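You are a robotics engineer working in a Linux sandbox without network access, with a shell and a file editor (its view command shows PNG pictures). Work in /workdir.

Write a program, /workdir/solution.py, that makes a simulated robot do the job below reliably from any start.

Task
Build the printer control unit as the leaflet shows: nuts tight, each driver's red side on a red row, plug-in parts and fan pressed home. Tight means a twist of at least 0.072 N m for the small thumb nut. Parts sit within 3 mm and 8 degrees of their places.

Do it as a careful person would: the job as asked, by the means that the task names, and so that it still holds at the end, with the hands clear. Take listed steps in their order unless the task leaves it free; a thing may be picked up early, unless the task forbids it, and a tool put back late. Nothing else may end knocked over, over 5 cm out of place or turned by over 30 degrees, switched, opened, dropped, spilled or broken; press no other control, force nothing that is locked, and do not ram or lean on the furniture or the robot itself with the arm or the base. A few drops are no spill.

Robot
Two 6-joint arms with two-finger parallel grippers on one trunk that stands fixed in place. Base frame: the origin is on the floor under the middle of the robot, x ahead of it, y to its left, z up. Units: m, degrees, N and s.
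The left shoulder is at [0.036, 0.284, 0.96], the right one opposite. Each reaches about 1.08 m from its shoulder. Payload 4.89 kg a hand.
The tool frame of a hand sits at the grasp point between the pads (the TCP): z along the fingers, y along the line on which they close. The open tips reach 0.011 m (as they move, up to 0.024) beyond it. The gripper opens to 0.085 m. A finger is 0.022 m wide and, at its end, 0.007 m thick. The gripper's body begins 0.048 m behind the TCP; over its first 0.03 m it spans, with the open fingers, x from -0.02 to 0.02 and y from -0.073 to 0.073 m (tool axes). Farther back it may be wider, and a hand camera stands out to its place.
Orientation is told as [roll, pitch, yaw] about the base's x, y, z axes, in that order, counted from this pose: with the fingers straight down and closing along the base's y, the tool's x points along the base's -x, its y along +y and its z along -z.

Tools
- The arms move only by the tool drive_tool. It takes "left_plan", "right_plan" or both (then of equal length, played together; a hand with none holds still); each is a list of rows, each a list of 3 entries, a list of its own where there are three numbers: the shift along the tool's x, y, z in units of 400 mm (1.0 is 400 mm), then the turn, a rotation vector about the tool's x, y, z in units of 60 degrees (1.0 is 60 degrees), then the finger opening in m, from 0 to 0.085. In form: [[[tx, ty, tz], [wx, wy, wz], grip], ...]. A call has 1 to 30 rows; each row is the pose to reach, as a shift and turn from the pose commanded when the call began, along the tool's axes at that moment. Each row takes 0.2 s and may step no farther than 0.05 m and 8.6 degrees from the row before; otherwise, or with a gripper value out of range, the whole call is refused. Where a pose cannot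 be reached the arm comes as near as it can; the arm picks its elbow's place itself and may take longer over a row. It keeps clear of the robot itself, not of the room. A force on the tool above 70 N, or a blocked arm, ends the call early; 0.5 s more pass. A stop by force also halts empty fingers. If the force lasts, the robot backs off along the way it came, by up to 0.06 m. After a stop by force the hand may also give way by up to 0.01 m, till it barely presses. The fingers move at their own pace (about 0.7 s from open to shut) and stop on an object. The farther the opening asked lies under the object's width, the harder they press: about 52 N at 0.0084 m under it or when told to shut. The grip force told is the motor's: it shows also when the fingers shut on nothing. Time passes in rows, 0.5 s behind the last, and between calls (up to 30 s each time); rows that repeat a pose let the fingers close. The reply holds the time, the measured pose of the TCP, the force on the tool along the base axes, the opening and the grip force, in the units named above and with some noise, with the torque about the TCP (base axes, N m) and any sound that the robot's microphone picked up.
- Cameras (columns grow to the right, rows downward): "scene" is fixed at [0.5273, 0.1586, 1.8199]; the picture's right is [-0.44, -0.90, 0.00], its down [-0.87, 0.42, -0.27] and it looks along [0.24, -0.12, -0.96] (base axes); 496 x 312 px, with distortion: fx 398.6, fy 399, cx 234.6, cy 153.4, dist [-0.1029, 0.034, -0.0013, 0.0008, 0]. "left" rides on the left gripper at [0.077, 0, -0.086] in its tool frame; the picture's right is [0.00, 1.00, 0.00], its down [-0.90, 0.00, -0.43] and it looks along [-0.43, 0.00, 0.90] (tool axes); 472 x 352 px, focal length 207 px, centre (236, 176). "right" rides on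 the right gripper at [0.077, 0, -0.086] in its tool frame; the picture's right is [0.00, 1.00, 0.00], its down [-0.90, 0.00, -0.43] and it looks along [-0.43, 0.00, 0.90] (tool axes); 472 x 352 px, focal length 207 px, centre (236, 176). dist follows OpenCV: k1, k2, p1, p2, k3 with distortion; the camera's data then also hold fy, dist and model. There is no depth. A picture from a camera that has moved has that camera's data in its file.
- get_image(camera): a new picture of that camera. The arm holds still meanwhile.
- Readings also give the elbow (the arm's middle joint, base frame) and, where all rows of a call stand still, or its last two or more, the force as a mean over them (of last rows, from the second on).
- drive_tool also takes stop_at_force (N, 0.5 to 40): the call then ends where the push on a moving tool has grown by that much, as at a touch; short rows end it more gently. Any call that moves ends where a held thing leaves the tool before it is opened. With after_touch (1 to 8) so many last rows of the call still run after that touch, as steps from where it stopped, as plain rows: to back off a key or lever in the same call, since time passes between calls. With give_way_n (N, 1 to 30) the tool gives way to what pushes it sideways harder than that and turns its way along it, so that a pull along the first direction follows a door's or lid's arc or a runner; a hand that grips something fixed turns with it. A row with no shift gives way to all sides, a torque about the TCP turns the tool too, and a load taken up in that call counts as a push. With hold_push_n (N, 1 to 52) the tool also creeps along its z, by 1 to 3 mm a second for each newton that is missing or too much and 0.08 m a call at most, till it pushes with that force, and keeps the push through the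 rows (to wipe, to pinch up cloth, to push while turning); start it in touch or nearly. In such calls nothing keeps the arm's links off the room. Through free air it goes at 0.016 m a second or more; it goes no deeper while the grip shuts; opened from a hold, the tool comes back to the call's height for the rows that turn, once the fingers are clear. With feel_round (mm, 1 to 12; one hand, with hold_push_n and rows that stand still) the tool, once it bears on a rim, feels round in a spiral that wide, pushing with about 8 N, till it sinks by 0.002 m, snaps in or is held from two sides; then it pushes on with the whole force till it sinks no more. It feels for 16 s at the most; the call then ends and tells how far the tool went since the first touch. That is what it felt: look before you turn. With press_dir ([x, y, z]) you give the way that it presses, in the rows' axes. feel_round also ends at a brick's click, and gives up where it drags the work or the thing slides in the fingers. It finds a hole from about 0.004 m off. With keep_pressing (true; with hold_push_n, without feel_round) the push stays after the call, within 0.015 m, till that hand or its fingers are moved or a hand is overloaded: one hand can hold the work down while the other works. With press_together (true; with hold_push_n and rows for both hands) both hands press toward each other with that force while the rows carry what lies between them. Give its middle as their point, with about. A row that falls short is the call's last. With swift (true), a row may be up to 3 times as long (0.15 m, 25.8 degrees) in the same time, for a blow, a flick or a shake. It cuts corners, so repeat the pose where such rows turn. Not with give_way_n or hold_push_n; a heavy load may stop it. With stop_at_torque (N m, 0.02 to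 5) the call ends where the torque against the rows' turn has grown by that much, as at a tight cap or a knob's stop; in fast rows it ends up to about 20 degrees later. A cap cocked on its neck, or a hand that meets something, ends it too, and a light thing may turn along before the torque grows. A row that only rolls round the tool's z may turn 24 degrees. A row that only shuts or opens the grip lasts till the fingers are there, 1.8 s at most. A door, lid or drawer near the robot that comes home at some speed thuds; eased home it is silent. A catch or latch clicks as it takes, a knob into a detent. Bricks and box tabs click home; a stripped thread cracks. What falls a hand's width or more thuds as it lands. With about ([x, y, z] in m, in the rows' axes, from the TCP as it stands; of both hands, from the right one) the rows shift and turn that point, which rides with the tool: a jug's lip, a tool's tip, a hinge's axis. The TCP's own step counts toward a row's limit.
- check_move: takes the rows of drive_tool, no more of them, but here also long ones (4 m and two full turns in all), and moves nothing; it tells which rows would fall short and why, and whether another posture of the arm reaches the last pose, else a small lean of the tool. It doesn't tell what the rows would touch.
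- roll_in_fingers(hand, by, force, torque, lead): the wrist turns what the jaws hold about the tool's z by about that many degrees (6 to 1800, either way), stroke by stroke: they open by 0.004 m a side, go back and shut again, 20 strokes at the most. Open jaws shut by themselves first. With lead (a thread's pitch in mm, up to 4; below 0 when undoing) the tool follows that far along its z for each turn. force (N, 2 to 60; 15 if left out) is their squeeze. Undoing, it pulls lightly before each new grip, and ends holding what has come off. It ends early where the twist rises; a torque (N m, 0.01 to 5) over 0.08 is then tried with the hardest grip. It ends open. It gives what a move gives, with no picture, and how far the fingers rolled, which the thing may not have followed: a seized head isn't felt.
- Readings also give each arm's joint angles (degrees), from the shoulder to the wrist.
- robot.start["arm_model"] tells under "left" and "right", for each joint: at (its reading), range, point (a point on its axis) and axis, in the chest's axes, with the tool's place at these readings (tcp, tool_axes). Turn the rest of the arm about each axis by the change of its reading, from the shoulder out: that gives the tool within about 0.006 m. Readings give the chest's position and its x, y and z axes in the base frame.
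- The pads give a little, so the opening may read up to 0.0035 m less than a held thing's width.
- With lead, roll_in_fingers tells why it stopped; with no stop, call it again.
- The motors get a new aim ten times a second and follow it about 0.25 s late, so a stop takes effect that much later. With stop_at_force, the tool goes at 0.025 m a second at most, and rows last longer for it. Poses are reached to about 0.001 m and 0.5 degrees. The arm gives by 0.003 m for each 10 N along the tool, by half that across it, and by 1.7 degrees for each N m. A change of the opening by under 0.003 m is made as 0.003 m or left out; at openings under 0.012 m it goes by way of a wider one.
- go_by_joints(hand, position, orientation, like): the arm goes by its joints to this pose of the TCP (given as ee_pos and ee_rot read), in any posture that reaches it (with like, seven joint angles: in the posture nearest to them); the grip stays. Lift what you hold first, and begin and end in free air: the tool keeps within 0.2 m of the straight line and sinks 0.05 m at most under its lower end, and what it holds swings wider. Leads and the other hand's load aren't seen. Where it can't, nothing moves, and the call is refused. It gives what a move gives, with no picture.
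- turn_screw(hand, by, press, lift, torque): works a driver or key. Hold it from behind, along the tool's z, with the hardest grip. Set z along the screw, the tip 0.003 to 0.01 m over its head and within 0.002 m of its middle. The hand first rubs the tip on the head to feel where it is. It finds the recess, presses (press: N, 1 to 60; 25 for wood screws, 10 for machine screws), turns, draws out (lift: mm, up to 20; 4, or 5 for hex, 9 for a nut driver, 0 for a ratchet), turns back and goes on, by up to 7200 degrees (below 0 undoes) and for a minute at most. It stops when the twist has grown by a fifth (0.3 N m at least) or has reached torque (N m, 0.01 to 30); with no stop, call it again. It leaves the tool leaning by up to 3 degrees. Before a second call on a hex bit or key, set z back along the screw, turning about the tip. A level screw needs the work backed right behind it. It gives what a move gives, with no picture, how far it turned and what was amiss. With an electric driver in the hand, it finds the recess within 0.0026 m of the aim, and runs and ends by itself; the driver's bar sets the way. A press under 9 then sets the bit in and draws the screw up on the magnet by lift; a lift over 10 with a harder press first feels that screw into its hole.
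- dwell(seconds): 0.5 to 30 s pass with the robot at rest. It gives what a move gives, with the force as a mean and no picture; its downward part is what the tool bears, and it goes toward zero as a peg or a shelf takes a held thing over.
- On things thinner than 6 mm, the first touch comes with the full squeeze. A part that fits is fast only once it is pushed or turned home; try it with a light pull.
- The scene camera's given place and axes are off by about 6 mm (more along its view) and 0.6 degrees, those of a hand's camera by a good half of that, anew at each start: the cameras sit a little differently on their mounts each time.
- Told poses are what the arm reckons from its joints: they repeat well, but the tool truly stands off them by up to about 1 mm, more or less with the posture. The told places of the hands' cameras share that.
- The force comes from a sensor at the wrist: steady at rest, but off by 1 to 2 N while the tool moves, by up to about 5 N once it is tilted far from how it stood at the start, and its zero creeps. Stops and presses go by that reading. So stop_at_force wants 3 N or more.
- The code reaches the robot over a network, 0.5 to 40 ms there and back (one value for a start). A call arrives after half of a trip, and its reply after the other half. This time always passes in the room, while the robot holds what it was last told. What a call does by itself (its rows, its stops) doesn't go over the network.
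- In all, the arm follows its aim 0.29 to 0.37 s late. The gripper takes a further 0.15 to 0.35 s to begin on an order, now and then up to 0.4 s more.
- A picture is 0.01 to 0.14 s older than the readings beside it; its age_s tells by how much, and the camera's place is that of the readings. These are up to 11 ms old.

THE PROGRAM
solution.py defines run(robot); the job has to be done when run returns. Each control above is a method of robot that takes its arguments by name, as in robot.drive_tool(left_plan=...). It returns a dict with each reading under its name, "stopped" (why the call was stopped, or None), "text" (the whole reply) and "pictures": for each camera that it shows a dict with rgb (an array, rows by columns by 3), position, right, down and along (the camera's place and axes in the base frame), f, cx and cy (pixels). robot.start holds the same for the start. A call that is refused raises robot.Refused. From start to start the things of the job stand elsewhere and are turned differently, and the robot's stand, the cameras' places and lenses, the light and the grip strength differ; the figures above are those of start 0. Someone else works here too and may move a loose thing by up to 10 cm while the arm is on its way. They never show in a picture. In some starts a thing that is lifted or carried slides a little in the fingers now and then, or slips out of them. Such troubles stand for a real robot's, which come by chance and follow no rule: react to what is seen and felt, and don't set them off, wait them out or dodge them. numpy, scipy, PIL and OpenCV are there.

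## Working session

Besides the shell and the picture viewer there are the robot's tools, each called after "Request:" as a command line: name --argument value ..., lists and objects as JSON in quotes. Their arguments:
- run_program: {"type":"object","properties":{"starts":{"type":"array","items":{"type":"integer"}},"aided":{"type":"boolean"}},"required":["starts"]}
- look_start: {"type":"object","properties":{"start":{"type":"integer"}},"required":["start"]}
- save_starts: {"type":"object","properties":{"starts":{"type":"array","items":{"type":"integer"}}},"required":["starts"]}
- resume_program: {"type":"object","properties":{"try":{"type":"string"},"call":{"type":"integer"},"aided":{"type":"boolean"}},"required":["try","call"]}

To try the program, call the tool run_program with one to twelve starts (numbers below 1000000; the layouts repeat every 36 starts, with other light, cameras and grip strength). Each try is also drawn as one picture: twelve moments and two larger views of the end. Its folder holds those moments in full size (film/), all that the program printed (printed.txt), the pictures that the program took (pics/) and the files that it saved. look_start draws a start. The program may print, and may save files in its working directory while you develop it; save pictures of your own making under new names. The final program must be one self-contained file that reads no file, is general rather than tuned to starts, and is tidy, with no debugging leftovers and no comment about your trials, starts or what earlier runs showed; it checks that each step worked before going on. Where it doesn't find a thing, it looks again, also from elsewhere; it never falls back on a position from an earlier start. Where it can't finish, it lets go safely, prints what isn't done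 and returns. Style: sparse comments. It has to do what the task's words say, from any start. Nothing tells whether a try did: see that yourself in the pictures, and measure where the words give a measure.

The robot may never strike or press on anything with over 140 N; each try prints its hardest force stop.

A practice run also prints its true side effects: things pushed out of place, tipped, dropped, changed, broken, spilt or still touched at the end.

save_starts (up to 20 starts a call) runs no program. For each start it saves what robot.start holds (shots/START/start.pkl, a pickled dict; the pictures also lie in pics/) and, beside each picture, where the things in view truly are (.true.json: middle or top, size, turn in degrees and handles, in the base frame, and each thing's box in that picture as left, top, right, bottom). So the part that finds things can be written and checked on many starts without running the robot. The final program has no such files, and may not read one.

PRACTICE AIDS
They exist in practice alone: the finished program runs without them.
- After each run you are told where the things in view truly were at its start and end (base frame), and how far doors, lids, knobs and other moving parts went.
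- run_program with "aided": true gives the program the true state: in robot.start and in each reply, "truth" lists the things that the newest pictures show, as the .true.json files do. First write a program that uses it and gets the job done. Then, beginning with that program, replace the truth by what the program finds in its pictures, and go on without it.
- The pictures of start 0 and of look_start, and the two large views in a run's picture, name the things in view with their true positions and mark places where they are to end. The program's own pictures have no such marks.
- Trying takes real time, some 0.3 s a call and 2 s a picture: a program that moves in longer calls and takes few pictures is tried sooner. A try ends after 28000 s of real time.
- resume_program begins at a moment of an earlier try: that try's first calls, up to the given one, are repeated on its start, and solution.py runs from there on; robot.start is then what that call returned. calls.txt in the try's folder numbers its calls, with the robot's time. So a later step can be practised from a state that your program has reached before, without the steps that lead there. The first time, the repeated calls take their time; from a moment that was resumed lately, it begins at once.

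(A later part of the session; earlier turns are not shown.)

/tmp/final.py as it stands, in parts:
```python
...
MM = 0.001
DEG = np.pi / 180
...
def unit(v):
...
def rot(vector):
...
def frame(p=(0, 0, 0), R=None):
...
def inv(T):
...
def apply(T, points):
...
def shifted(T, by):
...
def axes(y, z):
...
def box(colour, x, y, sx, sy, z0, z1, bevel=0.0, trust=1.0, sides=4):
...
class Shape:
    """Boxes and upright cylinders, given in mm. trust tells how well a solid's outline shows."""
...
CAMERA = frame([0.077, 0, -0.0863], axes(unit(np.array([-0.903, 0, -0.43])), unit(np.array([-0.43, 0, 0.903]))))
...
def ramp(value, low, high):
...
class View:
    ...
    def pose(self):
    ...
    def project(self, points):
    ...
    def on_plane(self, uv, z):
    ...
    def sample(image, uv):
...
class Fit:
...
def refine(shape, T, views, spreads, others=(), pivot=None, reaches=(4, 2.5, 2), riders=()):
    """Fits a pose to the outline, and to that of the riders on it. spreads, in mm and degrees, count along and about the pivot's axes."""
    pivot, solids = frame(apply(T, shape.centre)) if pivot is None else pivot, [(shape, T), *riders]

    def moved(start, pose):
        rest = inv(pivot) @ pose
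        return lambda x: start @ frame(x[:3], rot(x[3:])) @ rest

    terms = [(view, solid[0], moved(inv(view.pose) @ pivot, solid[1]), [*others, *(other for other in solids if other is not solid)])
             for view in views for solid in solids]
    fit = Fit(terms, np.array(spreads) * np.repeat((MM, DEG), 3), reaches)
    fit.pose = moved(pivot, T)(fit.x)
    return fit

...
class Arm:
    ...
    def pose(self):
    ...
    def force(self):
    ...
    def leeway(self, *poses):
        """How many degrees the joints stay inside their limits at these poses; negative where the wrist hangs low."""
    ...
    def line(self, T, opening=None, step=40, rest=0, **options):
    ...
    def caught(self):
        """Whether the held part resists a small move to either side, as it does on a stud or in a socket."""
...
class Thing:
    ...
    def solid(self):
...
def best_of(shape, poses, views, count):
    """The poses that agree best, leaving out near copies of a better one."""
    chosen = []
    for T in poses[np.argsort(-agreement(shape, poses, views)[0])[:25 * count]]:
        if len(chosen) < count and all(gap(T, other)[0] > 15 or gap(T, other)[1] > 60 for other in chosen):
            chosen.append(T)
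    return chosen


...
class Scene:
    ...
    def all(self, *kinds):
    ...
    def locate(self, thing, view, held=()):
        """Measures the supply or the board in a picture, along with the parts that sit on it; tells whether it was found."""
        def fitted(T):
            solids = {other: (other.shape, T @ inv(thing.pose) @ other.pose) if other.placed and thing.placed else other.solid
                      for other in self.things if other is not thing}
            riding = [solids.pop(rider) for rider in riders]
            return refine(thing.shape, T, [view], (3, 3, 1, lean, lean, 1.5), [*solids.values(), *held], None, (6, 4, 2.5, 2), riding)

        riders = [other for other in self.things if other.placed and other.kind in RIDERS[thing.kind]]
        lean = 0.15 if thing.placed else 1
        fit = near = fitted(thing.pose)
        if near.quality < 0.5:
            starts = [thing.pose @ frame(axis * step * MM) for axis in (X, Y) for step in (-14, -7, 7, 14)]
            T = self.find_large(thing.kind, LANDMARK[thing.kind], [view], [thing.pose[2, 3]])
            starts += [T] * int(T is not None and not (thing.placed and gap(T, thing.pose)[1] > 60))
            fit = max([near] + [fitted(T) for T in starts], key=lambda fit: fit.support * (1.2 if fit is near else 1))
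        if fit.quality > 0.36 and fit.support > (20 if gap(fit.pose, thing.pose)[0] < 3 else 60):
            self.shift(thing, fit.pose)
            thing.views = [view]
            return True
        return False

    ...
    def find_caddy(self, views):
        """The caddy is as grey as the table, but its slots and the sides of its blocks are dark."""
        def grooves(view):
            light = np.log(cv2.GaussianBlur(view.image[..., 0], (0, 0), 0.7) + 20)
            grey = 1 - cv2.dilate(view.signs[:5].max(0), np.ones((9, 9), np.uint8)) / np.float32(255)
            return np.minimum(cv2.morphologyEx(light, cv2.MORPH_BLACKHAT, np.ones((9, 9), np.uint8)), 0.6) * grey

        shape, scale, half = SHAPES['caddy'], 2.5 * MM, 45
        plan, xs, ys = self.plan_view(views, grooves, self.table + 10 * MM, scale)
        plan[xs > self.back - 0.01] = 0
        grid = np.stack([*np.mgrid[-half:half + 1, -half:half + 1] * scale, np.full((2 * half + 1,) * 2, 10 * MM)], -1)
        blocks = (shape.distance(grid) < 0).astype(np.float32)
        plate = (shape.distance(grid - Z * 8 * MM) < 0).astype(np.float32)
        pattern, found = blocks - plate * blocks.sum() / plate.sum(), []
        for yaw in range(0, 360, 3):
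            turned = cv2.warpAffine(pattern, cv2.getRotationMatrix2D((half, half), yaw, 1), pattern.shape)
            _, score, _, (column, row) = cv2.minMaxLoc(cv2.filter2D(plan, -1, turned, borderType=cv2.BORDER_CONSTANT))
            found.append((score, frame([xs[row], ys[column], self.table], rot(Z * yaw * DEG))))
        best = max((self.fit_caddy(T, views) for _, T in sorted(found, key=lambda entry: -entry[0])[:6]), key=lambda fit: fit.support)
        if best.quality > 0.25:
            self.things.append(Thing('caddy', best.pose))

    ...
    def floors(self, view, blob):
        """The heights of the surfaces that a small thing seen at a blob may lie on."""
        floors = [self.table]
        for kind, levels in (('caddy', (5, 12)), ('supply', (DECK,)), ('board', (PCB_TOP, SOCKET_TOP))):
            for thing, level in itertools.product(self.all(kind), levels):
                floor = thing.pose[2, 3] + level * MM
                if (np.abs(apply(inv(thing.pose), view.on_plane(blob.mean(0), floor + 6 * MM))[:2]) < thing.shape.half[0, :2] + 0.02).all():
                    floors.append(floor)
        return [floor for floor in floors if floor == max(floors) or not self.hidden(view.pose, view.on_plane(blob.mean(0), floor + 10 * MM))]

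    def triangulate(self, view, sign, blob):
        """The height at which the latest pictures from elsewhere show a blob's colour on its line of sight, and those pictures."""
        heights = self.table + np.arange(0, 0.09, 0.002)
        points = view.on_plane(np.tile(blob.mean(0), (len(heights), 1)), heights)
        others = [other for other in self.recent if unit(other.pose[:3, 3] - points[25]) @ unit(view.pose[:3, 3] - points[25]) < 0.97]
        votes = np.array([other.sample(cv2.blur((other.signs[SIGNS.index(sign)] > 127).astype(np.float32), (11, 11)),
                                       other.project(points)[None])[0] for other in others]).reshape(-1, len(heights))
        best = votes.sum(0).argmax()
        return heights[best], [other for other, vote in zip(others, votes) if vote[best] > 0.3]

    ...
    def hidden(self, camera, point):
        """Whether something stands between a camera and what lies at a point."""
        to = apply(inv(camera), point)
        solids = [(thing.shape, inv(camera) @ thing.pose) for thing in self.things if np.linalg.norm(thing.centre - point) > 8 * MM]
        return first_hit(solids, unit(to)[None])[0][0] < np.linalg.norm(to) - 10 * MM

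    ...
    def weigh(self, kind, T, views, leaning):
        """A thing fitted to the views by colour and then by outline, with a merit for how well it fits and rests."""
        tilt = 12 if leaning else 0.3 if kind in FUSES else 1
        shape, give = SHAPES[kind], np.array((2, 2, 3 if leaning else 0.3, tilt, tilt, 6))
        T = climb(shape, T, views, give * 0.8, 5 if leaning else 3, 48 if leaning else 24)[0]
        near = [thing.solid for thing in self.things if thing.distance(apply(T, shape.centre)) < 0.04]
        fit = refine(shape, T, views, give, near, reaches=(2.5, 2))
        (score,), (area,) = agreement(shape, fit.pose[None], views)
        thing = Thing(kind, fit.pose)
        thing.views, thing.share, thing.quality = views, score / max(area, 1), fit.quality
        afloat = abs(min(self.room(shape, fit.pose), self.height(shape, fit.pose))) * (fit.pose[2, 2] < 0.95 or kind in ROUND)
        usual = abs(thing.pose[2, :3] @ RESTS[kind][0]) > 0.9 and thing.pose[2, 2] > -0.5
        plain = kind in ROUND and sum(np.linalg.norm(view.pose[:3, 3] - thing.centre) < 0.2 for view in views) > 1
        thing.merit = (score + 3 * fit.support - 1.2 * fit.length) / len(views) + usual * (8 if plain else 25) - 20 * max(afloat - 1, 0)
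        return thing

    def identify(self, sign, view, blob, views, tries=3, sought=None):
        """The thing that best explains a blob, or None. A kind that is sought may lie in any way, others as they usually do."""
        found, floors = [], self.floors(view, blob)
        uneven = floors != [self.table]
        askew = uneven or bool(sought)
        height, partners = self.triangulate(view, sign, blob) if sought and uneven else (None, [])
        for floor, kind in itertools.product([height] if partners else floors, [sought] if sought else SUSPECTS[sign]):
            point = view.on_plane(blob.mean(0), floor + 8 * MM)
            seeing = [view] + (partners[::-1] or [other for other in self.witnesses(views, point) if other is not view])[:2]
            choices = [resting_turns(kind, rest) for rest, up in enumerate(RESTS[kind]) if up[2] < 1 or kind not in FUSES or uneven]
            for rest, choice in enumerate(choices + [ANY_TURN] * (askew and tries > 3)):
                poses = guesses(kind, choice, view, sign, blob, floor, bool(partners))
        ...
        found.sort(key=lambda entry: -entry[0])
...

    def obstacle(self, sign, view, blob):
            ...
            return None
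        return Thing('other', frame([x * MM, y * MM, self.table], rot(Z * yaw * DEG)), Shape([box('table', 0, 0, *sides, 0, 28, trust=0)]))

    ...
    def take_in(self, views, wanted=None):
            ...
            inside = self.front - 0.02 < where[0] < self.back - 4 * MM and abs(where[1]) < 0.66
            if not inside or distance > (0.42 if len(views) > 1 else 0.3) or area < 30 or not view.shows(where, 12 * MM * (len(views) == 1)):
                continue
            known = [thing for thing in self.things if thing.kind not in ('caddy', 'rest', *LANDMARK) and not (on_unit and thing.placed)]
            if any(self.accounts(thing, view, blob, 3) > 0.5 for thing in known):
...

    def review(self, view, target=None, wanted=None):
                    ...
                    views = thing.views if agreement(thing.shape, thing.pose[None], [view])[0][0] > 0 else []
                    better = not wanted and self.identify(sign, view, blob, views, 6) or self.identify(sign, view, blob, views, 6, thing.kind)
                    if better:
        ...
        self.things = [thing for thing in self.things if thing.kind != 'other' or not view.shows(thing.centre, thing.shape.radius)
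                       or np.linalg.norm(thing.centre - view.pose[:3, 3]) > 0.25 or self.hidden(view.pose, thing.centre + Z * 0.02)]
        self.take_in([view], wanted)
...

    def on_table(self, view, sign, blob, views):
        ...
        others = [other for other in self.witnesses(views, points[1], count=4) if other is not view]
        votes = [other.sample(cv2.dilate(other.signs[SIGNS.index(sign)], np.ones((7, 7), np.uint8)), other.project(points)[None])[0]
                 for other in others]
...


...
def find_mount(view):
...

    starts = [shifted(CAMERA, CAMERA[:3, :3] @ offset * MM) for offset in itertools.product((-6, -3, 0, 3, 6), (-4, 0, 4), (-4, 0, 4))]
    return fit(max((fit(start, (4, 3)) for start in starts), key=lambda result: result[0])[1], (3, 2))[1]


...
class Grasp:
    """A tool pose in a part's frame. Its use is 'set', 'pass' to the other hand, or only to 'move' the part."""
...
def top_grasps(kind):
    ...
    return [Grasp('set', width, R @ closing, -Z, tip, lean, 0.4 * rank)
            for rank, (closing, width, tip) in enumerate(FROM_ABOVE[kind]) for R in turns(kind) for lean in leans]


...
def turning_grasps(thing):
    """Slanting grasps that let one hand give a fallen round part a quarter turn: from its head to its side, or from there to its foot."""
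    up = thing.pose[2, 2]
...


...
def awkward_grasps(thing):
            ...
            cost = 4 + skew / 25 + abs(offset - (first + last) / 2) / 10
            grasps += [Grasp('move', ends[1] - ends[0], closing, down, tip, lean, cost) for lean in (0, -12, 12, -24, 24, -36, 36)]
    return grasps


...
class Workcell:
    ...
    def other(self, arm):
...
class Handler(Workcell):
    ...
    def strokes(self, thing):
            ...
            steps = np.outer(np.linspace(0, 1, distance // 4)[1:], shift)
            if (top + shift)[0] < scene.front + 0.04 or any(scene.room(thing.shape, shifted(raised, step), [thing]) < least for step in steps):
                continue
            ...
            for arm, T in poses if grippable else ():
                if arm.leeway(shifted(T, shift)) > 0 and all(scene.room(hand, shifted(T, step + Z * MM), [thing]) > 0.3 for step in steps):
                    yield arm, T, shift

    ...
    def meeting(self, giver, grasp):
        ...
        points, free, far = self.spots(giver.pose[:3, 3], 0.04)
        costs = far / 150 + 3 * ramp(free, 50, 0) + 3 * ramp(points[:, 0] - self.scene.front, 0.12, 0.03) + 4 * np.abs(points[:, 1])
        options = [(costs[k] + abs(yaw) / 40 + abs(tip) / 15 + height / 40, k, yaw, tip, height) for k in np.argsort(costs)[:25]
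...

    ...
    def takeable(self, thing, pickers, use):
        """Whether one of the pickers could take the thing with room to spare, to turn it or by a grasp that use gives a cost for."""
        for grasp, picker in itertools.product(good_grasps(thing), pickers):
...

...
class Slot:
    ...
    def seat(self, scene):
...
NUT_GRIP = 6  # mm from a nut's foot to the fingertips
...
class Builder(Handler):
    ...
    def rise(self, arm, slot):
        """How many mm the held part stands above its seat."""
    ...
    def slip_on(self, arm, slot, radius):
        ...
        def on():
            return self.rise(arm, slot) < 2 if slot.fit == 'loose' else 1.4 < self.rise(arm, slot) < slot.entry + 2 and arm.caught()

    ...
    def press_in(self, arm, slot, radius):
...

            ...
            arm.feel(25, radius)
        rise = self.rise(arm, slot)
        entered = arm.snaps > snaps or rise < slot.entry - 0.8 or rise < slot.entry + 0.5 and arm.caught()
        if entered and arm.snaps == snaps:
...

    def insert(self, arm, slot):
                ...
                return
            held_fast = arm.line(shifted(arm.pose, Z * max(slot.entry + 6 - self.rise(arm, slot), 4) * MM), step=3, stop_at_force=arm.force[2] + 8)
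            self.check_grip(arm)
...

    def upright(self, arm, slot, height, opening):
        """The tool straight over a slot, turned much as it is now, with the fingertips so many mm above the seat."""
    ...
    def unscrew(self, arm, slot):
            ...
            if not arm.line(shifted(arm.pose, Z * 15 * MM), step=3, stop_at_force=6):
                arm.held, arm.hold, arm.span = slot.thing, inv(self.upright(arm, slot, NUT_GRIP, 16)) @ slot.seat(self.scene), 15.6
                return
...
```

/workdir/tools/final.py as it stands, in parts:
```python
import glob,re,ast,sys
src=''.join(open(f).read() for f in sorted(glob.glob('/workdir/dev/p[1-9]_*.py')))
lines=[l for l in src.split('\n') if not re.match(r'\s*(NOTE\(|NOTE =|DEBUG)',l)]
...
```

```bash
cd /workdir; cp -r dev /tmp/dev_prewrap; cat > /tmp/wrap.py <<'E'
import glob,re
files=sorted(glob.glob('/workdir/dev/p[1-9]_*.py'))
def edit(key,fn):
    hits=[(f,l) for f in files for l in open(f).read().split('\n') if key in l]
    assert len(hits)==1,(key,len(hits))
    f,l=hits[0]; s=open(f).read(); open(f,'w').write(s.replace(l,fn(l)))
def col(text):
    st=[]
    for i,c in enumerate(text):
        if c in '([{': st.append(i)
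        elif c in ')]}': st.pop()
    return st[-1]+1 if st else None
def brk(key,at,wrap=None):
    def fn(l):
        if wrap:
            i=l.index(wrap)+len(wrap); l=l[:i]+'('+(l[i:-1]+'):' if l.endswith(':') else l[i:]+')')
        i=l.rindex(at); c=col(l[:i])
        if wrap=='if ': c+=4
        return l[:i].rstrip()+'\n'+' '*c+l[i:]
    edit(key,fn)
def rep(a,b): edit(a,lambda l:l.replace(a,b))
rep('Fits a pose to the outline, and to that of the riders on it. spreads, in mm and degrees, count along and about the pivot\'s axes.','Fits a pose to the outline of a shape and its riders. spreads, in mm and degrees, go by the pivot\'s axes.')
brk('terms = [(view, solid[0], moved(','[*others,')
brk('(3, 3, 1, lean, lean, 1.5)','None, (6')
brk('best = max((self.fit_caddy','key=lambda fit')
edit('floor + 6 * MM))[:2]) <',lambda l:"                local = apply(inv(thing.pose), view.on_plane(blob.mean(0), floor + 6 * MM))\n                if (np.abs(local[:2]) < thing.shape.half[0, :2] + 0.02).all():")
brk('return [floor for floor in floors','if floor == max')
rep("The height at which the latest pictures from elsewhere show a blob's colour on its line of sight, and those pictures.","The height at which recent pictures from elsewhere show a blob's colour on its line of sight, and those pictures.")
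brk('others = [other for other in self.recent','if unit(')
brk('solids = [(thing.shape, inv(camera) @ thing.pose)','if np.linalg')
brk('thing.merit = (score','+ usual *','thing.merit = ')
brk('choices = [resting_turns','if up[2] < 1')
edit("return Thing('other', frame([x * MM",lambda l:"        shape = Shape([box('table', 0, 0, *sides, 0, 28, trust=0)])\n        return Thing('other', frame([x * MM, y * MM, self.table], rot(Z * yaw * DEG)), shape)")
brk('if not inside or distance >','or not view.shows','if ')
brk("known = [thing for thing in self.things if thing.kind not in ('caddy'",'if thing.kind not in')
brk('better = not wanted and','or self.identify','better = ')
edit("or np.linalg.norm(thing.centre - view.pose[:3, 3]) > 0.25 or self.hidden",lambda l:l.replace(' or self.hidden','\n'+' '*23+'or self.hidden'))
edit('votes = [other.sample(cv2.dilate',lambda l:l.replace(' other.project(points)[None])[0]','\n'+' '*30+'other.project(points)[None])[0] for other in others]'))
s=open(files[5]).read(); a="[None])[0] for other in others]\n                 for other in others]"; assert s.count(a)==1; open(files[5],'w').write(s.replace(a,"[None])[0] for other in others]"))
brk('starts = [shifted(CAMERA','for offset in')
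rep("Slanting grasps that let one hand give a fallen round part a quarter turn: from its head to its side, or from there to its foot.","Slanting grasps that give a fallen round part a quarter turn: from its head to its side, or from there to its foot.")
brk("grasps += [Grasp('move', ends[1]",'for lean in')
brk('if (top + shift)[0] <','or any(','if ')
brk('if arm.leeway(shifted(T, shift)) > 0 and','and all(','if ')
brk('costs = far / 150 +','+ 3 * ramp(points','costs = ')
rep("Whether one of the pickers could take the thing with room to spare, to turn it or by a grasp that use gives a cost for.","Whether a picker could take the thing with room to spare, to turn it or by a grasp that use gives a cost for.")
edit("return self.rise(arm, slot) < 2 if slot.fit",lambda l:"            rise = self.rise(arm, slot)\n            return rise < 2 if slot.fit == 'loose' else 1.4 < rise < slot.entry + 2 and arm.caught()")
edit("held_fast = arm.line(",lambda l:"            clear = shifted(arm.pose, Z * max(slot.entry + 6 - self.rise(arm, slot), 4) * MM)\n            held_fast = arm.line(clear, step=3, stop_at_force=arm.force[2] + 8)")
edit("arm.held, arm.hold, arm.span = slot.thing",lambda l:"                arm.held, arm.span = slot.thing, 15.6\n                arm.hold = inv(self.upright(arm, slot, NUT_GRIP, 16)) @ slot.seat(self.scene)")
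E
python3 /tmp/wrap.py && python3 tools/final.py /tmp/final2.py; python3 - <<'E'
import ast,difflib
a,b=(ast.unparse(ast.parse(open(f).read())).split('\n') for f in ('/tmp/final.py','/tmp/final2.py'))
for l in difflib.unified_diff(a,b,n=0,lineterm=''):
    if l[0] in '+-': print(l[:170])
E
```

```text
unused thing in uses
unused grasp in uses
2466 lines; longest 130 over 130: 0
--- 
+++ 
-    """Fits a pose to the outline, and to that of the riders on it. spreads, in mm and degrees, count along and about the pivot's axes."""
+    """Fits a pose to the outline of a shape and its riders. spreads, in mm and degrees, go by the pivot's axes."""
-                if (np.abs(apply(inv(thing.pose), view.on_plane(blob.mean(0), floor + 6 * MM))[:2]) < thing.shape.half[0, :2] + 0.02).all():
+                local = apply(inv(thing.pose), view.on_plane(blob.mean(0), floor + 6 * MM))
+                if (np.abs(local[:2]) < thing.shape.half[0, :2] + 0.02).all():
-        """The height at which the latest pictures from elsewhere show a blob's colour on its line of sight, and those pictures."""
+        """The height at which recent pictures from elsewhere show a blob's colour on its line of sight, and those pictures."""
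-        return Thing('other', frame([x * MM, y * MM, self.table], rot(Z * yaw * DEG)), Shape([box('table', 0, 0, *sides, 0, 28, trust=0)]))
+        shape = Shape([box('table', 0, 0, *sides, 0, 28, trust=0)])
+        return Thing('other', frame([x * MM, y * MM, self.table], rot(Z * yaw * DEG)), shape)
-    """Slanting grasps that let one hand give a fallen round part a quarter turn: from its head to its side, or from there to its foot."""
+    """Slanting grasps that give a fallen round part a quarter turn: from its head to its side, or from there to its foot."""
-        """Whether one of the pickers could take the thing with room to spare, to turn it or by a grasp that use gives a cost for."""
+        """Whether a picker could take the thing with room to spare, to turn it or by a grasp that use gives a cost for."""
-            return self.rise(arm, slot) < 2 if slot.fit == 'loose' else 1.4 < self.rise(arm, slot) < slot.entry + 2 and arm.caught()
+            rise = self.rise(arm, slot)
+            return rise < 2 if slot.fit == 'loose' else 1.4 < rise < slot.entry + 2 and arm.caught()
-            held_fast = arm.line(shifted(arm.pose, Z * max(slot.entry + 6 - self.rise(arm, slot), 4) * MM), step=3, stop_at_force=arm.force[2] + 8)
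+            clear = shifted(arm.pose, Z * max(slot.entry + 6 - self.rise(arm, slot), 4) * MM)
+            held_fast = arm.line(clear, step=3, stop_at_force=arm.force[2] + 8)
-                arm.held, arm.hold, arm.span = (slot.thing, inv(self.upright(arm, slot, NUT_GRIP, 16)) @ slot.seat(self.scene), 15.6)
+                arm.held, arm.span = (slot.thing, 15.6)
+                arm.hold = inv(self.upright(arm, slot, NUT_GRIP, 16)) @ slot.seat(self.scene)
```

```bash
cd /workdir; python3 tools/final.py /workdir/solution.py; python3 -c "import solution"; cp solution.py /tmp/final_v1.py; cp -r dev /tmp/dev_final_v1
```

```text
unused thing in uses
unused grasp in uses
2466 lines; longest 130 over 130: 0
```

Request:
run_program --starts '[60,61,62,63]'

```text
start 60: the program ran to its end; ended at 2157 s after 780 calls; force stops 0; side effects: none; picture: runs/040_start60/film.png
truly, at the start (base frame, m): power supply middle [0.849, 0.014, 0.758], turned -87.0 degrees; printer mainboard middle [0.881, -0.226, 0.747], turned -89.0 degrees; nylon standoff middle [0.758, 0.164, 0.736], turned 16.0 degrees; nylon standoff middle [0.745, 0.062, 0.736], turned -18.0 degrees; nylon standoff middle [0.681, 0.08, 0.736], turned -180.0 degrees; nylon standoff middle [0.695, 0.279, 0.736], turned 41.0 degrees; small thumb nut middle [0.714, -0.24, 0.736], turned 112.0 degrees; small thumb nut middle [0.818, -0.315, 0.736], turned -107.0 degrees; small thumb nut middle [0.675, -0.311, 0.736], turned 131.0 degrees; small thumb nut middle [0.948, -0.166, 0.736], turned 146.0 degrees; stepper driver middle [0.712, -0.011, 0.737], turned 127.0 degrees; stepper driver middle [0.787, 0.217, 0.737], turned -4.0 degrees; stepper driver middle [0.942, 0.303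, 0.737], turned -80.0 degrees; stepper driver middle [0.751, 0.298, 0.737], turned -57.0 degrees; red fuse middle [0.741, 0.146, 0.732], turned 116.0 degrees; blue fuse middle [0.883, 0.385, 0.732], turned -164.0 degrees
truly, at the end (base frame, m): power supply middle [0.837, 0.004, 0.758], turned -90.0 degrees; printer mainboard middle [0.837, 0.005, 0.783], turned -91.0 degrees; nylon standoff middle [0.856, -0.075, 0.772], turned -17.0 degrees; nylon standoff middle [0.817, -0.074, 0.772], turned -11.0 degrees; small thumb nut middle [0.856, 0.083, 0.785], turned -156.0 degrees; small thumb nut middle [0.817, -0.075, 0.785], turned 107.0 degrees; small thumb nut middle [0.855, -0.075, 0.785], turned 161.0 degrees; orange fan bridge middle [0.837, 0.004, 0.796], turned 90.0 degrees; black crank handle middle [0.73, 0.55, 0.743], turned -90.0 degrees; blue bobbin middle [0.81, 0.55, 0.746], turned -90.0 degrees; grey parts caddy middle [0.865, 0.25, 0.737], turned -90.0 degrees; walnut top plate middle [0.905, 0.58, 0.745], turned -90.0 degrees; plate rest middle [0.905, 0.58, 0.736], turned -90.0 degrees; board rest middle [0.881, -0.226, 0.736], turned -89.0 degrees
The control unit is built.

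start 61: the program ran to its end; ended at 2221 s after 835 calls; force stops 0; side effects: none; picture: runs/040_start61/film.png
truly, at the start (base frame, m): power supply middle [0.883, -0.054, 0.758], turned -96.0 degrees; printer mainboard middle [0.892, -0.319, 0.747], turned -92.0 degrees; nylon standoff middle [0.739, 0.146, 0.736], turned 113.0 degrees; nylon standoff middle [0.718, 0.219, 0.736], turned 61.0 degrees; nylon standoff middle [0.682, 0.169, 0.736], turned 93.0 degrees; nylon standoff middle [0.684, 0.105, 0.736], turned 87.0 degrees; small thumb nut middle [0.771, -0.03, 0.736], turned -46.0 degrees; small thumb nut middle [0.779, -0.408, 0.736], turned 81.0 degrees; small thumb nut middle [0.73, -0.123, 0.736], turned -150.0 degrees; small thumb nut middle [0.949, -0.227, 0.736], turned 17.0 degrees; stepper driver middle [0.889, 0.303, 0.74], turned 136.0 degrees; stepper driver middle [0.742, 0.097, 0.737], turned 22.0 degrees; stepper driver middle [0.692, -0.086, 0.737], turned -68.0 degrees; stepper driver middle [0.767, 0.024, 0.737], turned -57.0 degrees; red fuse middle [0.794, 0.238, 0.732], turned -82.0 degrees; blue fuse middle [0.81, 0.109, 0.732], turned 31.0 degrees
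truly, at the end (base frame, m): power supply middle [0.819, -0.039, 0.758], turned -93.0 degrees; printer mainboard middle [0.819, -0.039, 0.783], turned -94.0 degrees; nylon standoff middle [0.796, -0.117, 0.772], turned 41.0 degrees; nylon standoff middle [0.834, -0.119, 0.772], turned 102.0 degrees; small thumb nut middle [0.843, 0.039, 0.785], turned 4.0 degrees; small thumb nut middle [0.796, -0.117, 0.785], turned -174.0 degrees; small thumb nut middle [0.805, 0.041, 0.785], turned 144.0 degrees; small thumb nut middle [0.834, -0.119, 0.785], turned 11.0 degrees; stepper driver middle [0.833, -0.053, 0.793], turned -94.0 degrees; stepper driver middle [0.837, -0.001, 0.793], turned -94.0 degrees; stepper driver middle [0.835, -0.027, 0.793], turned -94.0 degrees; stepper driver middle [0.832, -0.079, 0.793], turned -94.0 degrees; red fuse middle [0.808, 0.012, 0.791], turned 86.0 degrees; blue fuse middle [0.806, -0.011, 0.791], turned 86.0 degrees; green terminal plug middle [0.801, -0.065, 0.791], turned -94.0 degrees; green terminal plug middle [0.799, -0.089, 0.792], turned 87.0 degrees
The control unit is built.

start 62: the program ran to its end; ended at 2332 s after 812 calls; force stops 0; side effects: none; picture: runs/040_start62/film.png
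truly, at the start (base frame, m): power supply middle [0.85, -0.08, 0.758], turned -88.0 degrees; printer mainboard middle [0.887, -0.326, 0.747], turned -114.0 degrees; nylon standoff middle [0.652, 0.319, 0.736], turned 11.0 degrees; nylon standoff middle [0.689, -0.174, 0.736], turned 15.0 degrees; nylon standoff middle [0.723, 0.204, 0.736], turned -16.0 degrees; nylon standoff middle [0.763, -0.115, 0.736], turned 158.0 degrees; small thumb nut middle [0.735, -0.222, 0.736], turned 87.0 degrees; small thumb nut middle [0.678, -0.076, 0.736], turned 28.0 degrees; small thumb nut middle [0.745, -0.439, 0.736], turned -29.0 degrees; small thumb nut middle [0.777, -0.345, 0.736], turned 60.0 degrees; stepper driver middle [0.711, 0.166, 0.737], turned 84.0 degrees; stepper driver middle [0.767, 0.244, 0.737], turned 102.0 degrees; stepper driver middle [0.767, 0.193, 0.737], turned -22.0 degrees; stepper driver middle [0.754, 0.146, 0.737], turned -80.0 degrees; red fuse middle [0.839, 0.388, 0.732], turned 42.0 degrees; blue fuse middle [0.681, 0.181, 0.732], turned 62.0 degrees
truly, at the end (base frame, m): power supply middle [0.784, -0.024, 0.758], turned -93.0 degrees; printer mainboard middle [0.784, -0.025, 0.783], turned -93.0 degrees; nylon standoff middle [0.761, -0.102, 0.772], turned -73.0 degrees; nylon standoff middle [0.799, -0.104, 0.772], turned 175.0 degrees; small thumb nut middle [0.799, -0.104, 0.785], turned 80.0 degrees; small thumb nut middle [0.769, 0.056, 0.785], turned 61.0 degrees; small thumb nut middle [0.807, 0.054, 0.785], turned -5.0 degrees; small thumb nut middle [0.761, -0.102, 0.785], turned 107.0 degrees; stepper driver middle [0.796, -0.065, 0.793], turned -93.0 degrees; stepper driver middle [0.801, 0.013, 0.793], turned -93.0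 degrees; stepper driver middle [0.799, -0.013, 0.793], turned -93.0 degrees; red fuse middle [0.772, 0.026, 0.791], turned 87.0 degrees; blue fuse middle [0.771, 0.003, 0.791], turned 87.0 degrees; yellow relay middle [0.767, -0.024, 0.795], turned -93.0 degrees; orange fan bridge middle [0.784, -0.024, 0.796], turned 87.0 degrees; black crank handle middle [0.73, 0.5, 0.743], turned -90.0 degrees
The control unit is built.

start 63: the program ran to its end; ended at 2174 s after 795 calls; force stops 0; side effects: none; picture: runs/040_start63/film.png
truly, at the start (base frame, m): power supply middle [0.859, 0.031, 0.758], turned -89.0 degrees; printer mainboard middle [0.914, -0.191, 0.747], turned -101.0 degrees; nylon standoff middle [0.753, 0.001, 0.736], turned 92.0 degrees; nylon standoff middle [0.686, 0.163, 0.736], turned 133.0 degrees; nylon standoff middle [0.673, 0.305, 0.736], turned -171.0 degrees; nylon standoff middle [0.68, 0.117, 0.736], turned 175.0 degrees; small thumb nut middle [0.751, -0.151, 0.736], turned -52.0 degrees; small thumb nut middle [0.816, -0.102, 0.736], turned 175.0 degrees; small thumb nut middle [0.686, -0.247, 0.736], turned 124.0 degrees; small thumb nut middle [0.75, 0.103, 0.736], turned 141.0 degrees; stepper driver middle [0.942, 0.386, 0.737], turned 36.0 degrees; stepper driver middle [0.725, 0.391, 0.737], turned 21.0 degrees; stepper driver middle [0.776, 0.431, 0.737], turned -33.0 degrees; stepper driver middle [0.709, 0.201, 0.737], turned -165.0 degrees; red fuse middle [0.767, 0.286, 0.732], turned 22.0 degrees; blue fuse middle [0.716, 0.266, 0.732], turned -12.0 degrees
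truly, at the end (base frame, m): power supply middle [0.802, 0.033, 0.758], turned -92.0 degrees; printer mainboard middle [0.802, 0.033, 0.783], turned -92.0 degrees; nylon standoff middle [0.819, -0.046, 0.772], turned 171.0 degrees; small thumb nut middle [0.824, 0.112, 0.785], turned -10.0 degrees; small thumb nut middle [0.781, -0.045, 0.785], turned 98.0 degrees; small thumb nut middle [0.819, -0.046, 0.785], turned 130.0 degrees; small thumb nut middle [0.786, 0.113, 0.786], turned 159.0 degrees; stepper driver middle [0.816, -0.007, 0.793], turned -92.0 degrees; stepper driver middle [0.819, 0.071, 0.793], turned -92.0 degrees; stepper driver middle [0.818, 0.045, 0.793], turned -93.0 degrees; stepper driver middle [0.817, 0.019, 0.793], turned -93.0 degrees; blue fuse middle [0.789, 0.061, 0.791], turned 88.0 degrees; yellow relay middle [0.786, 0.034, 0.795], turned 87.0 degrees; green terminal plug middle [0.785, 0.007, 0.791], turned 87.0 degrees; green terminal plug middle [0.784, -0.017, 0.791], turned 88.0 degrees; orange fan bridge middle [0.802, 0.033, 0.796], turned -92.0 degrees
The control unit is built.
```

```bash
cd /workdir; cmp solution.py /tmp/final_v1.py && echo same; ls runs/040_start60 runs/040_start60/film; for s in 60 61 62 63; do echo == $s; cat runs/040_start$s/printed.txt | cut -c1-200; ls runs/040_start$s/pics | tail -3; done; tail -5 runs/040_start60/calls.txt | cut -c1-260
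```

```text
same
runs/040_start60:
calls.txt
film
film.png
pics
printed.txt
solution.py

runs/040_start60/film:
00_0s.png
01_50s.png
02_89s.png
03_150s.png
04_216s.png
05_422s.png
06_632s.png
07_973s.png
08_1312s.png
09_1626s.png
10_1923s.png
11_2157s.png
== 60
The control unit is built.
810_right.png
812_right.json
812_right.png
== 61
The control unit is built.
869_left.png
871_left.json
871_left.png
== 62
The control unit is built.
846_right.png
848_right.json
848_right.png
== 63
The control unit is built.
825_left.png
827_left.json
827_left.png
776 2149.4 s drive_tool
777 2150.2 s drive_tool
778 2151.1 s drive_tool
779 2152.5 s drive_tool
780 2157.2 s drive_tool
```

View /workdir/runs/040_start60/film.png

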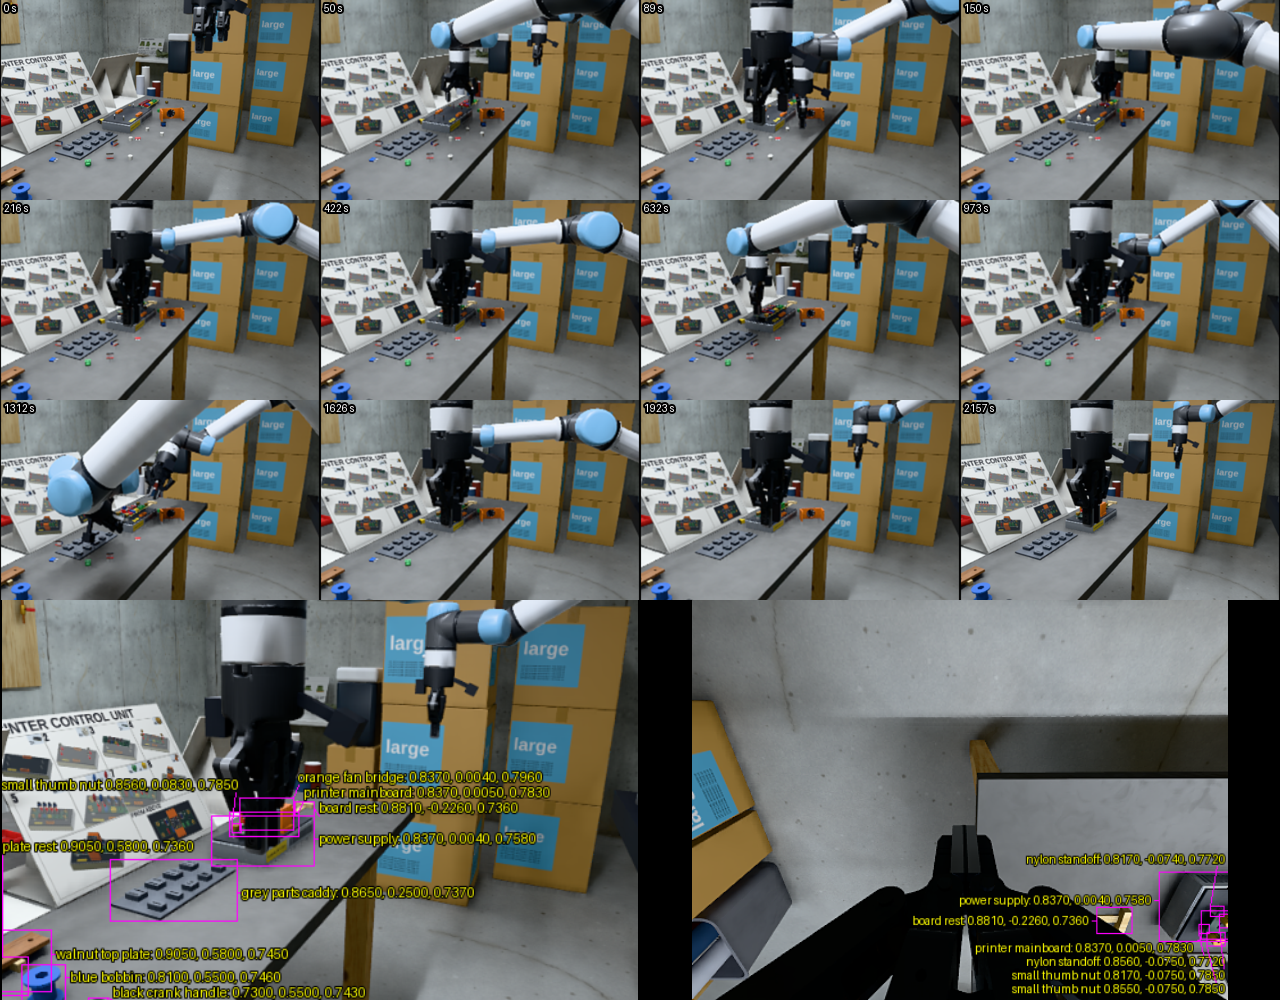

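```bash
cd /workdir; cat > tools/ends.py <<'E'
import sys,glob,cv2,numpy as np,re
ims=[]
for d in sorted(glob.glob(f'/workdir/runs/{sys.argv[1]}_start*')):
    calls=open(d+'/calls.txt').read()
    print(d[-7:],'lines with a stop:',len(re.findall('stopped',calls)),'left the tool:',calls.count('left the tool'))
    pics=sorted(glob.glob(d+'/pics/*.png'),key=lambda f:int(f.split('/')[-1].split('_')[0]))
    row=[]
    for f in pics[-7:][::-1]:
        a=cv2.imread(f); h=cv2.cvtColor(a,cv2.COLOR_BGR2HSV)
        row.append((((h[...,0]>70)&(h[...,0]<95)&(h[...,1]>90)).sum(),f,a))
    for _,f,a in sorted(sorted(row,key=lambda r:-r[0])[:2],key=lambda r:r[1])+[row[0]]:
        a=np.ascontiguousarray(a[::-1,::-1]); cv2.putText(a,d[-2:]+' '+f.split('/')[-1],(5,20),0,0.6,(0,255,255),2); ims.append(a)
cv2.imwrite('/workdir/v/a.png',np.vstack([np.hstack(ims[i:i+3]) for i in range(0,len(ims),3)]))
E
python3 tools/ends.py 040; cut -d' ' -f4- runs/040_start6*/calls.txt | sort | uniq -c | sort -rn | head
```

```text
start60 lines with a stop: 0 left the tool: 0
start61 lines with a stop: 0 left the tool: 0
start62 lines with a stop: 0 left the tool: 0
start63 lines with a stop: 0 left the tool: 0
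   2736 drive_tool
    419 get_image
     67 roll_in_fingers
```

View /workdir/v/a.png

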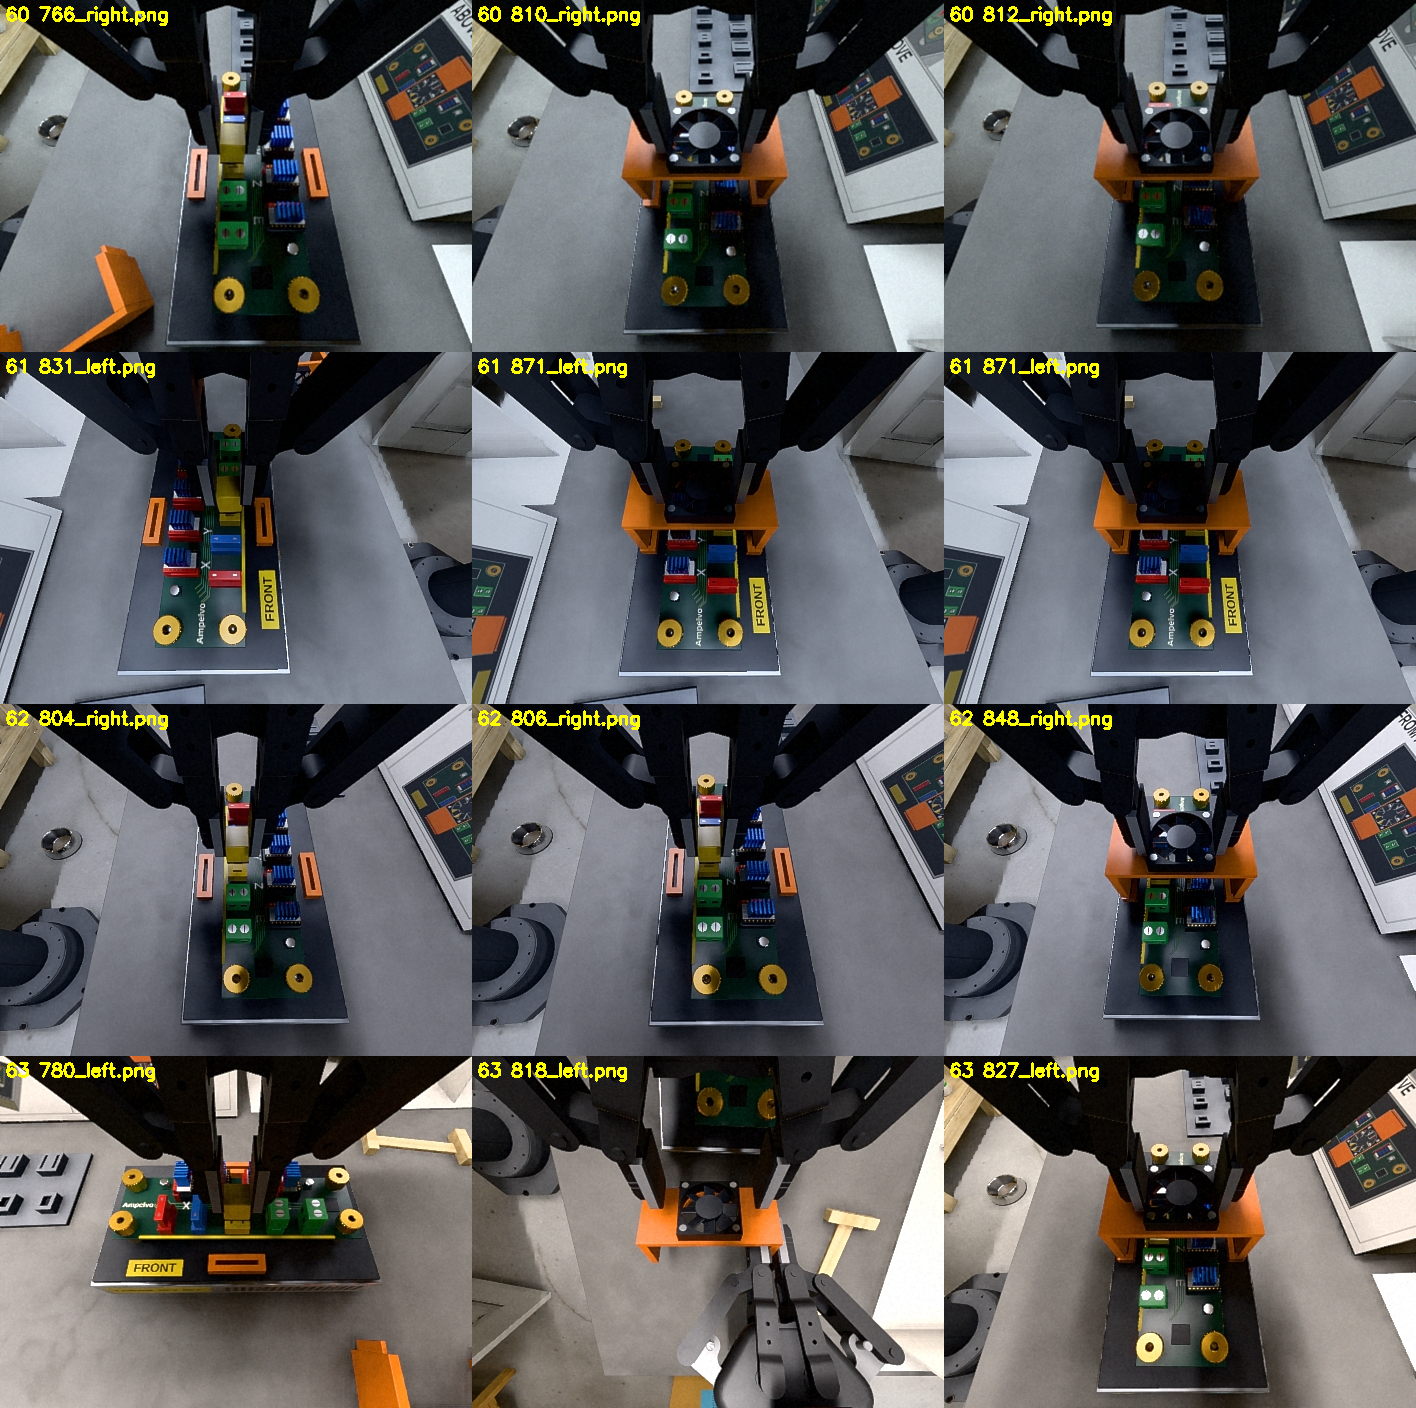

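Request:
run_program --starts '[64,65,66]'

```text
start 64: the program ran to its end; ended at 2330 s after 829 calls; force stops 0; side effects: none; picture: runs/041_start64/film.png
truly, at the start (base frame, m): power supply middle [0.882, -0.081, 0.758], turned -91.0 degrees; printer mainboard middle [0.905, -0.318, 0.747], turned -87.0 degrees; nylon standoff middle [0.726, 0.15, 0.736], turned 157.0 degrees; nylon standoff middle [0.69, 0.161, 0.736], turned -80.0 degrees; nylon standoff middle [0.803, 0.317, 0.736], turned -100.0 degrees; nylon standoff middle [0.698, 0.076, 0.736], turned 175.0 degrees; small thumb nut middle [0.68, 0.025, 0.736], turned 11.0 degrees; small thumb nut middle [0.712, -0.395, 0.736], turned -160.0 degrees; small thumb nut middle [0.715, -0.233, 0.736], turned 2.0 degrees; small thumb nut middle [0.772, -0.146, 0.736], turned 41.0 degrees; stepper driver middle [0.751, 0.084, 0.737], turned -158.0 degrees; stepper driver middle [0.727, 0.263, 0.737], turned 147.0 degrees; stepper driver middle [0.733, -0.043, 0.737], turned -166.0 degrees; stepper driver middle [0.863, 0.292, 0.737], turned 130.0 degrees; red fuse middle [0.763, -0.003, 0.732], turned -46.0 degrees; blue fuse middle [0.869, 0.356, 0.732], turned 3.0 degrees
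truly, at the end (base frame, m): power supply middle [0.759, -0.085, 0.758], turned -94.0 degrees; printer mainboard middle [0.759, -0.085, 0.783], turned -94.0 degrees; nylon standoff middle [0.735, -0.163, 0.772], turned 175.0 degrees; nylon standoff middle [0.772, -0.165, 0.772], turned 172.0 degrees; small thumb nut middle [0.745, -0.005, 0.785], turned 5.0 degrees; small thumb nut middle [0.772, -0.165, 0.785], turned -128.0 degrees; small thumb nut middle [0.783, -0.007, 0.786], turned -9.0 degrees; small thumb nut middle [0.734, -0.162, 0.785], turned 80.0 degrees; stepper driver middle [0.776, -0.048, 0.793], turned -94.0 degrees; stepper driver middle [0.772, -0.099, 0.793], turned -94.0 degrees; stepper driver middle [0.77, -0.125, 0.793], turned -94.0 degrees; stepper driver middle [0.774, -0.073, 0.793], turned -94.0 degrees; red fuse middle [0.748, -0.034, 0.791], turned 86.0 degrees; blue fuse middle [0.746, -0.057, 0.791], turned 86.0 degrees; green terminal plug middle [0.74, -0.111, 0.791], turned 86.0 degrees; green terminal plug middle [0.738, -0.135, 0.791], turned -94.0 degrees
The control unit is built.

start 65: the program ran to its end; ended at 2123 s after 764 calls; force stops 0; side effects: none; picture: runs/041_start65/film.png
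truly, at the start (base frame, m): power supply middle [0.875, -0.103, 0.758], turned -96.0 degrees; printer mainboard middle [0.869, -0.34, 0.747], turned -96.0 degrees; nylon standoff middle [0.792, 0.296, 0.736], turned 0.0 degrees; nylon standoff middle [0.669, -0.148, 0.736], turned -141.0 degrees; nylon standoff middle [0.782, 0.096, 0.736], turned 131.0 degrees; nylon standoff middle [0.75, 0.068, 0.736], turned 169.0 degrees; small thumb nut middle [0.67, -0.201, 0.736], turned -146.0 degrees; small thumb nut middle [0.767, -0.421, 0.736], turned 157.0 degrees; small thumb nut middle [0.728, -0.133, 0.736], turned -136.0 degrees; small thumb nut middle [0.766, -0.254, 0.736], turned 83.0 degrees; stepper driver middle [0.738, 0.259, 0.737], turned 120.0 degrees; stepper driver middle [0.749, 0.176, 0.737], turned 72.0 degrees; stepper driver middle [0.879, 0.145, 0.742], turned 98.0 degrees; stepper driver middle [0.702, 0.171, 0.737], turned -23.0 degrees; red fuse middle [0.776, -0.044, 0.732], turned 64.0 degrees; blue fuse middle [0.779, 0.329, 0.732], turned -32.0 degrees
truly, at the end (base frame, m): power supply middle [0.824, -0.101, 0.758], turned -99.0 degrees; printer mainboard middle [0.824, -0.101, 0.783], turned -99.0 degrees; nylon standoff middle [0.855, -0.027, 0.772], turned -132.0 degrees; nylon standoff middle [0.794, -0.177, 0.772], turned 147.0 degrees; small thumb nut middle [0.831, -0.182, 0.785], turned -154.0 degrees; small thumb nut middle [0.794, -0.177, 0.785], turned 106.0 degrees; small thumb nut middle [0.855, -0.026, 0.785], turned -145.0 degrees; small thumb nut middle [0.817, -0.02, 0.785], turned 17.0 degrees; stepper driver middle [0.837, -0.116, 0.793], turned -99.0 degrees; stepper driver middle [0.841, -0.091, 0.793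], turned -99.0 degrees; stepper driver middle [0.833, -0.142, 0.793], turned -99.0 degrees; stepper driver middle [0.845, -0.065, 0.793], turned -99.0 degrees; yellow relay middle [0.808, -0.099, 0.795], turned 81.0 degrees; green terminal plug middle [0.8, -0.149, 0.791], turned 81.0 degrees; green terminal plug middle [0.803, -0.125, 0.791], turned 81.0 degrees; orange fan bridge middle [0.824, -0.101, 0.796], turned 81.0 degrees
The control unit is built.

start 66: the program ran to its end; ended at 2418 s after 950 calls; force stops 0; side effects: none; picture: runs/041_start66/film.png
truly, at the start (base frame, m): power supply middle [0.86, -0.05, 0.758], turned -90.0 degrees; printer mainboard middle [0.877, -0.286, 0.747], turned -85.0 degrees; nylon standoff middle [0.687, -0.017, 0.736], turned -146.0 degrees; nylon standoff middle [0.766, -0.136, 0.736], turned -39.0 degrees; nylon standoff middle [0.702, -0.082, 0.736], turned -66.0 degrees; nylon standoff middle [0.811, 0.332, 0.736], turned 58.0 degrees; small thumb nut middle [0.688, -0.198, 0.736], turned 30.0 degrees; small thumb nut middle [0.939, -0.211, 0.736], turned 152.0 degrees; small thumb nut middle [0.748, -0.179, 0.736], turned -29.0 degrees; small thumb nut middle [0.95, -0.131, 0.736], turned 66.0 degrees; stepper driver middle [0.856, 0.346, 0.737], turned -31.0 degrees; stepper driver middle [0.919, 0.091, 0.737], turned -18.0 degrees; stepper driver middle [0.708, 0.027, 0.737], turned -102.0 degrees; stepper driver middle [0.649, 0.131, 0.737], turned 147.0 degrees; red fuse middle [0.751, 0.213, 0.732], turned 70.0 degrees; blue fuse middle [0.905, 0.209, 0.734], turned -2.0 degrees
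truly, at the end (base frame, m): power supply middle [0.805, -0.045, 0.758], turned -95.0 degrees; printer mainboard middle [0.805, -0.045, 0.783], turned -96.0 degrees; nylon standoff middle [0.817, -0.125, 0.772], turned -86.0 degrees; nylon standoff middle [0.778, -0.122, 0.772], turned 67.0 degrees; small thumb nut middle [0.831, 0.032, 0.785], turned 35.0 degrees; small thumb nut middle [0.779, -0.122, 0.785], turned 175.0 degrees; small thumb nut middle [0.793, 0.035, 0.785], turned -91.0 degrees; small thumb nut middle [0.816, -0.126, 0.785], turned 68.0 degrees; stepper driver middle [0.816, -0.085, 0.793], turned -96.0 degrees; stepper driver middle [0.818, -0.059, 0.793], turned -96.0 degrees; stepper driver middle [0.823, -0.008, 0.793], turned -96.0 degrees; stepper driver middle [0.821, -0.033, 0.793], turned -95.0 degrees; red fuse middle [0.795, 0.006, 0.791], turned 85.0 degrees; blue fuse middle [0.793, -0.017, 0.791], turned 84.0 degrees; yellow relay middle [0.788, -0.043, 0.795], turned 84.0 degrees; green terminal plug middle [0.786, -0.07, 0.791], turned 84.0 degrees
The control unit is built.
```

```bash
cd /workdir; cmp solution.py /tmp/final_v1.py && echo same; python3 tools/ends.py 041 >/dev/null; cat runs/041_start*/printed.txt; cat runs/041_start66/pics/$(ls runs/041_start66/pics | grep json | tail -1) | head -c 600
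```

```text
same
The control unit is built.
The control unit is built.
The control unit is built.
{"position": [0.8138, 0.031, 0.9351], "right": [0.9958, -0.09, -0.0113], "down": [-0.0766, -0.902, 0.4249], "along": [-0.0485, -0.4223, -0.9051], "f": 207.3, "cx": 236.0, "cy": 176.0, "age_s": 0.045}
```

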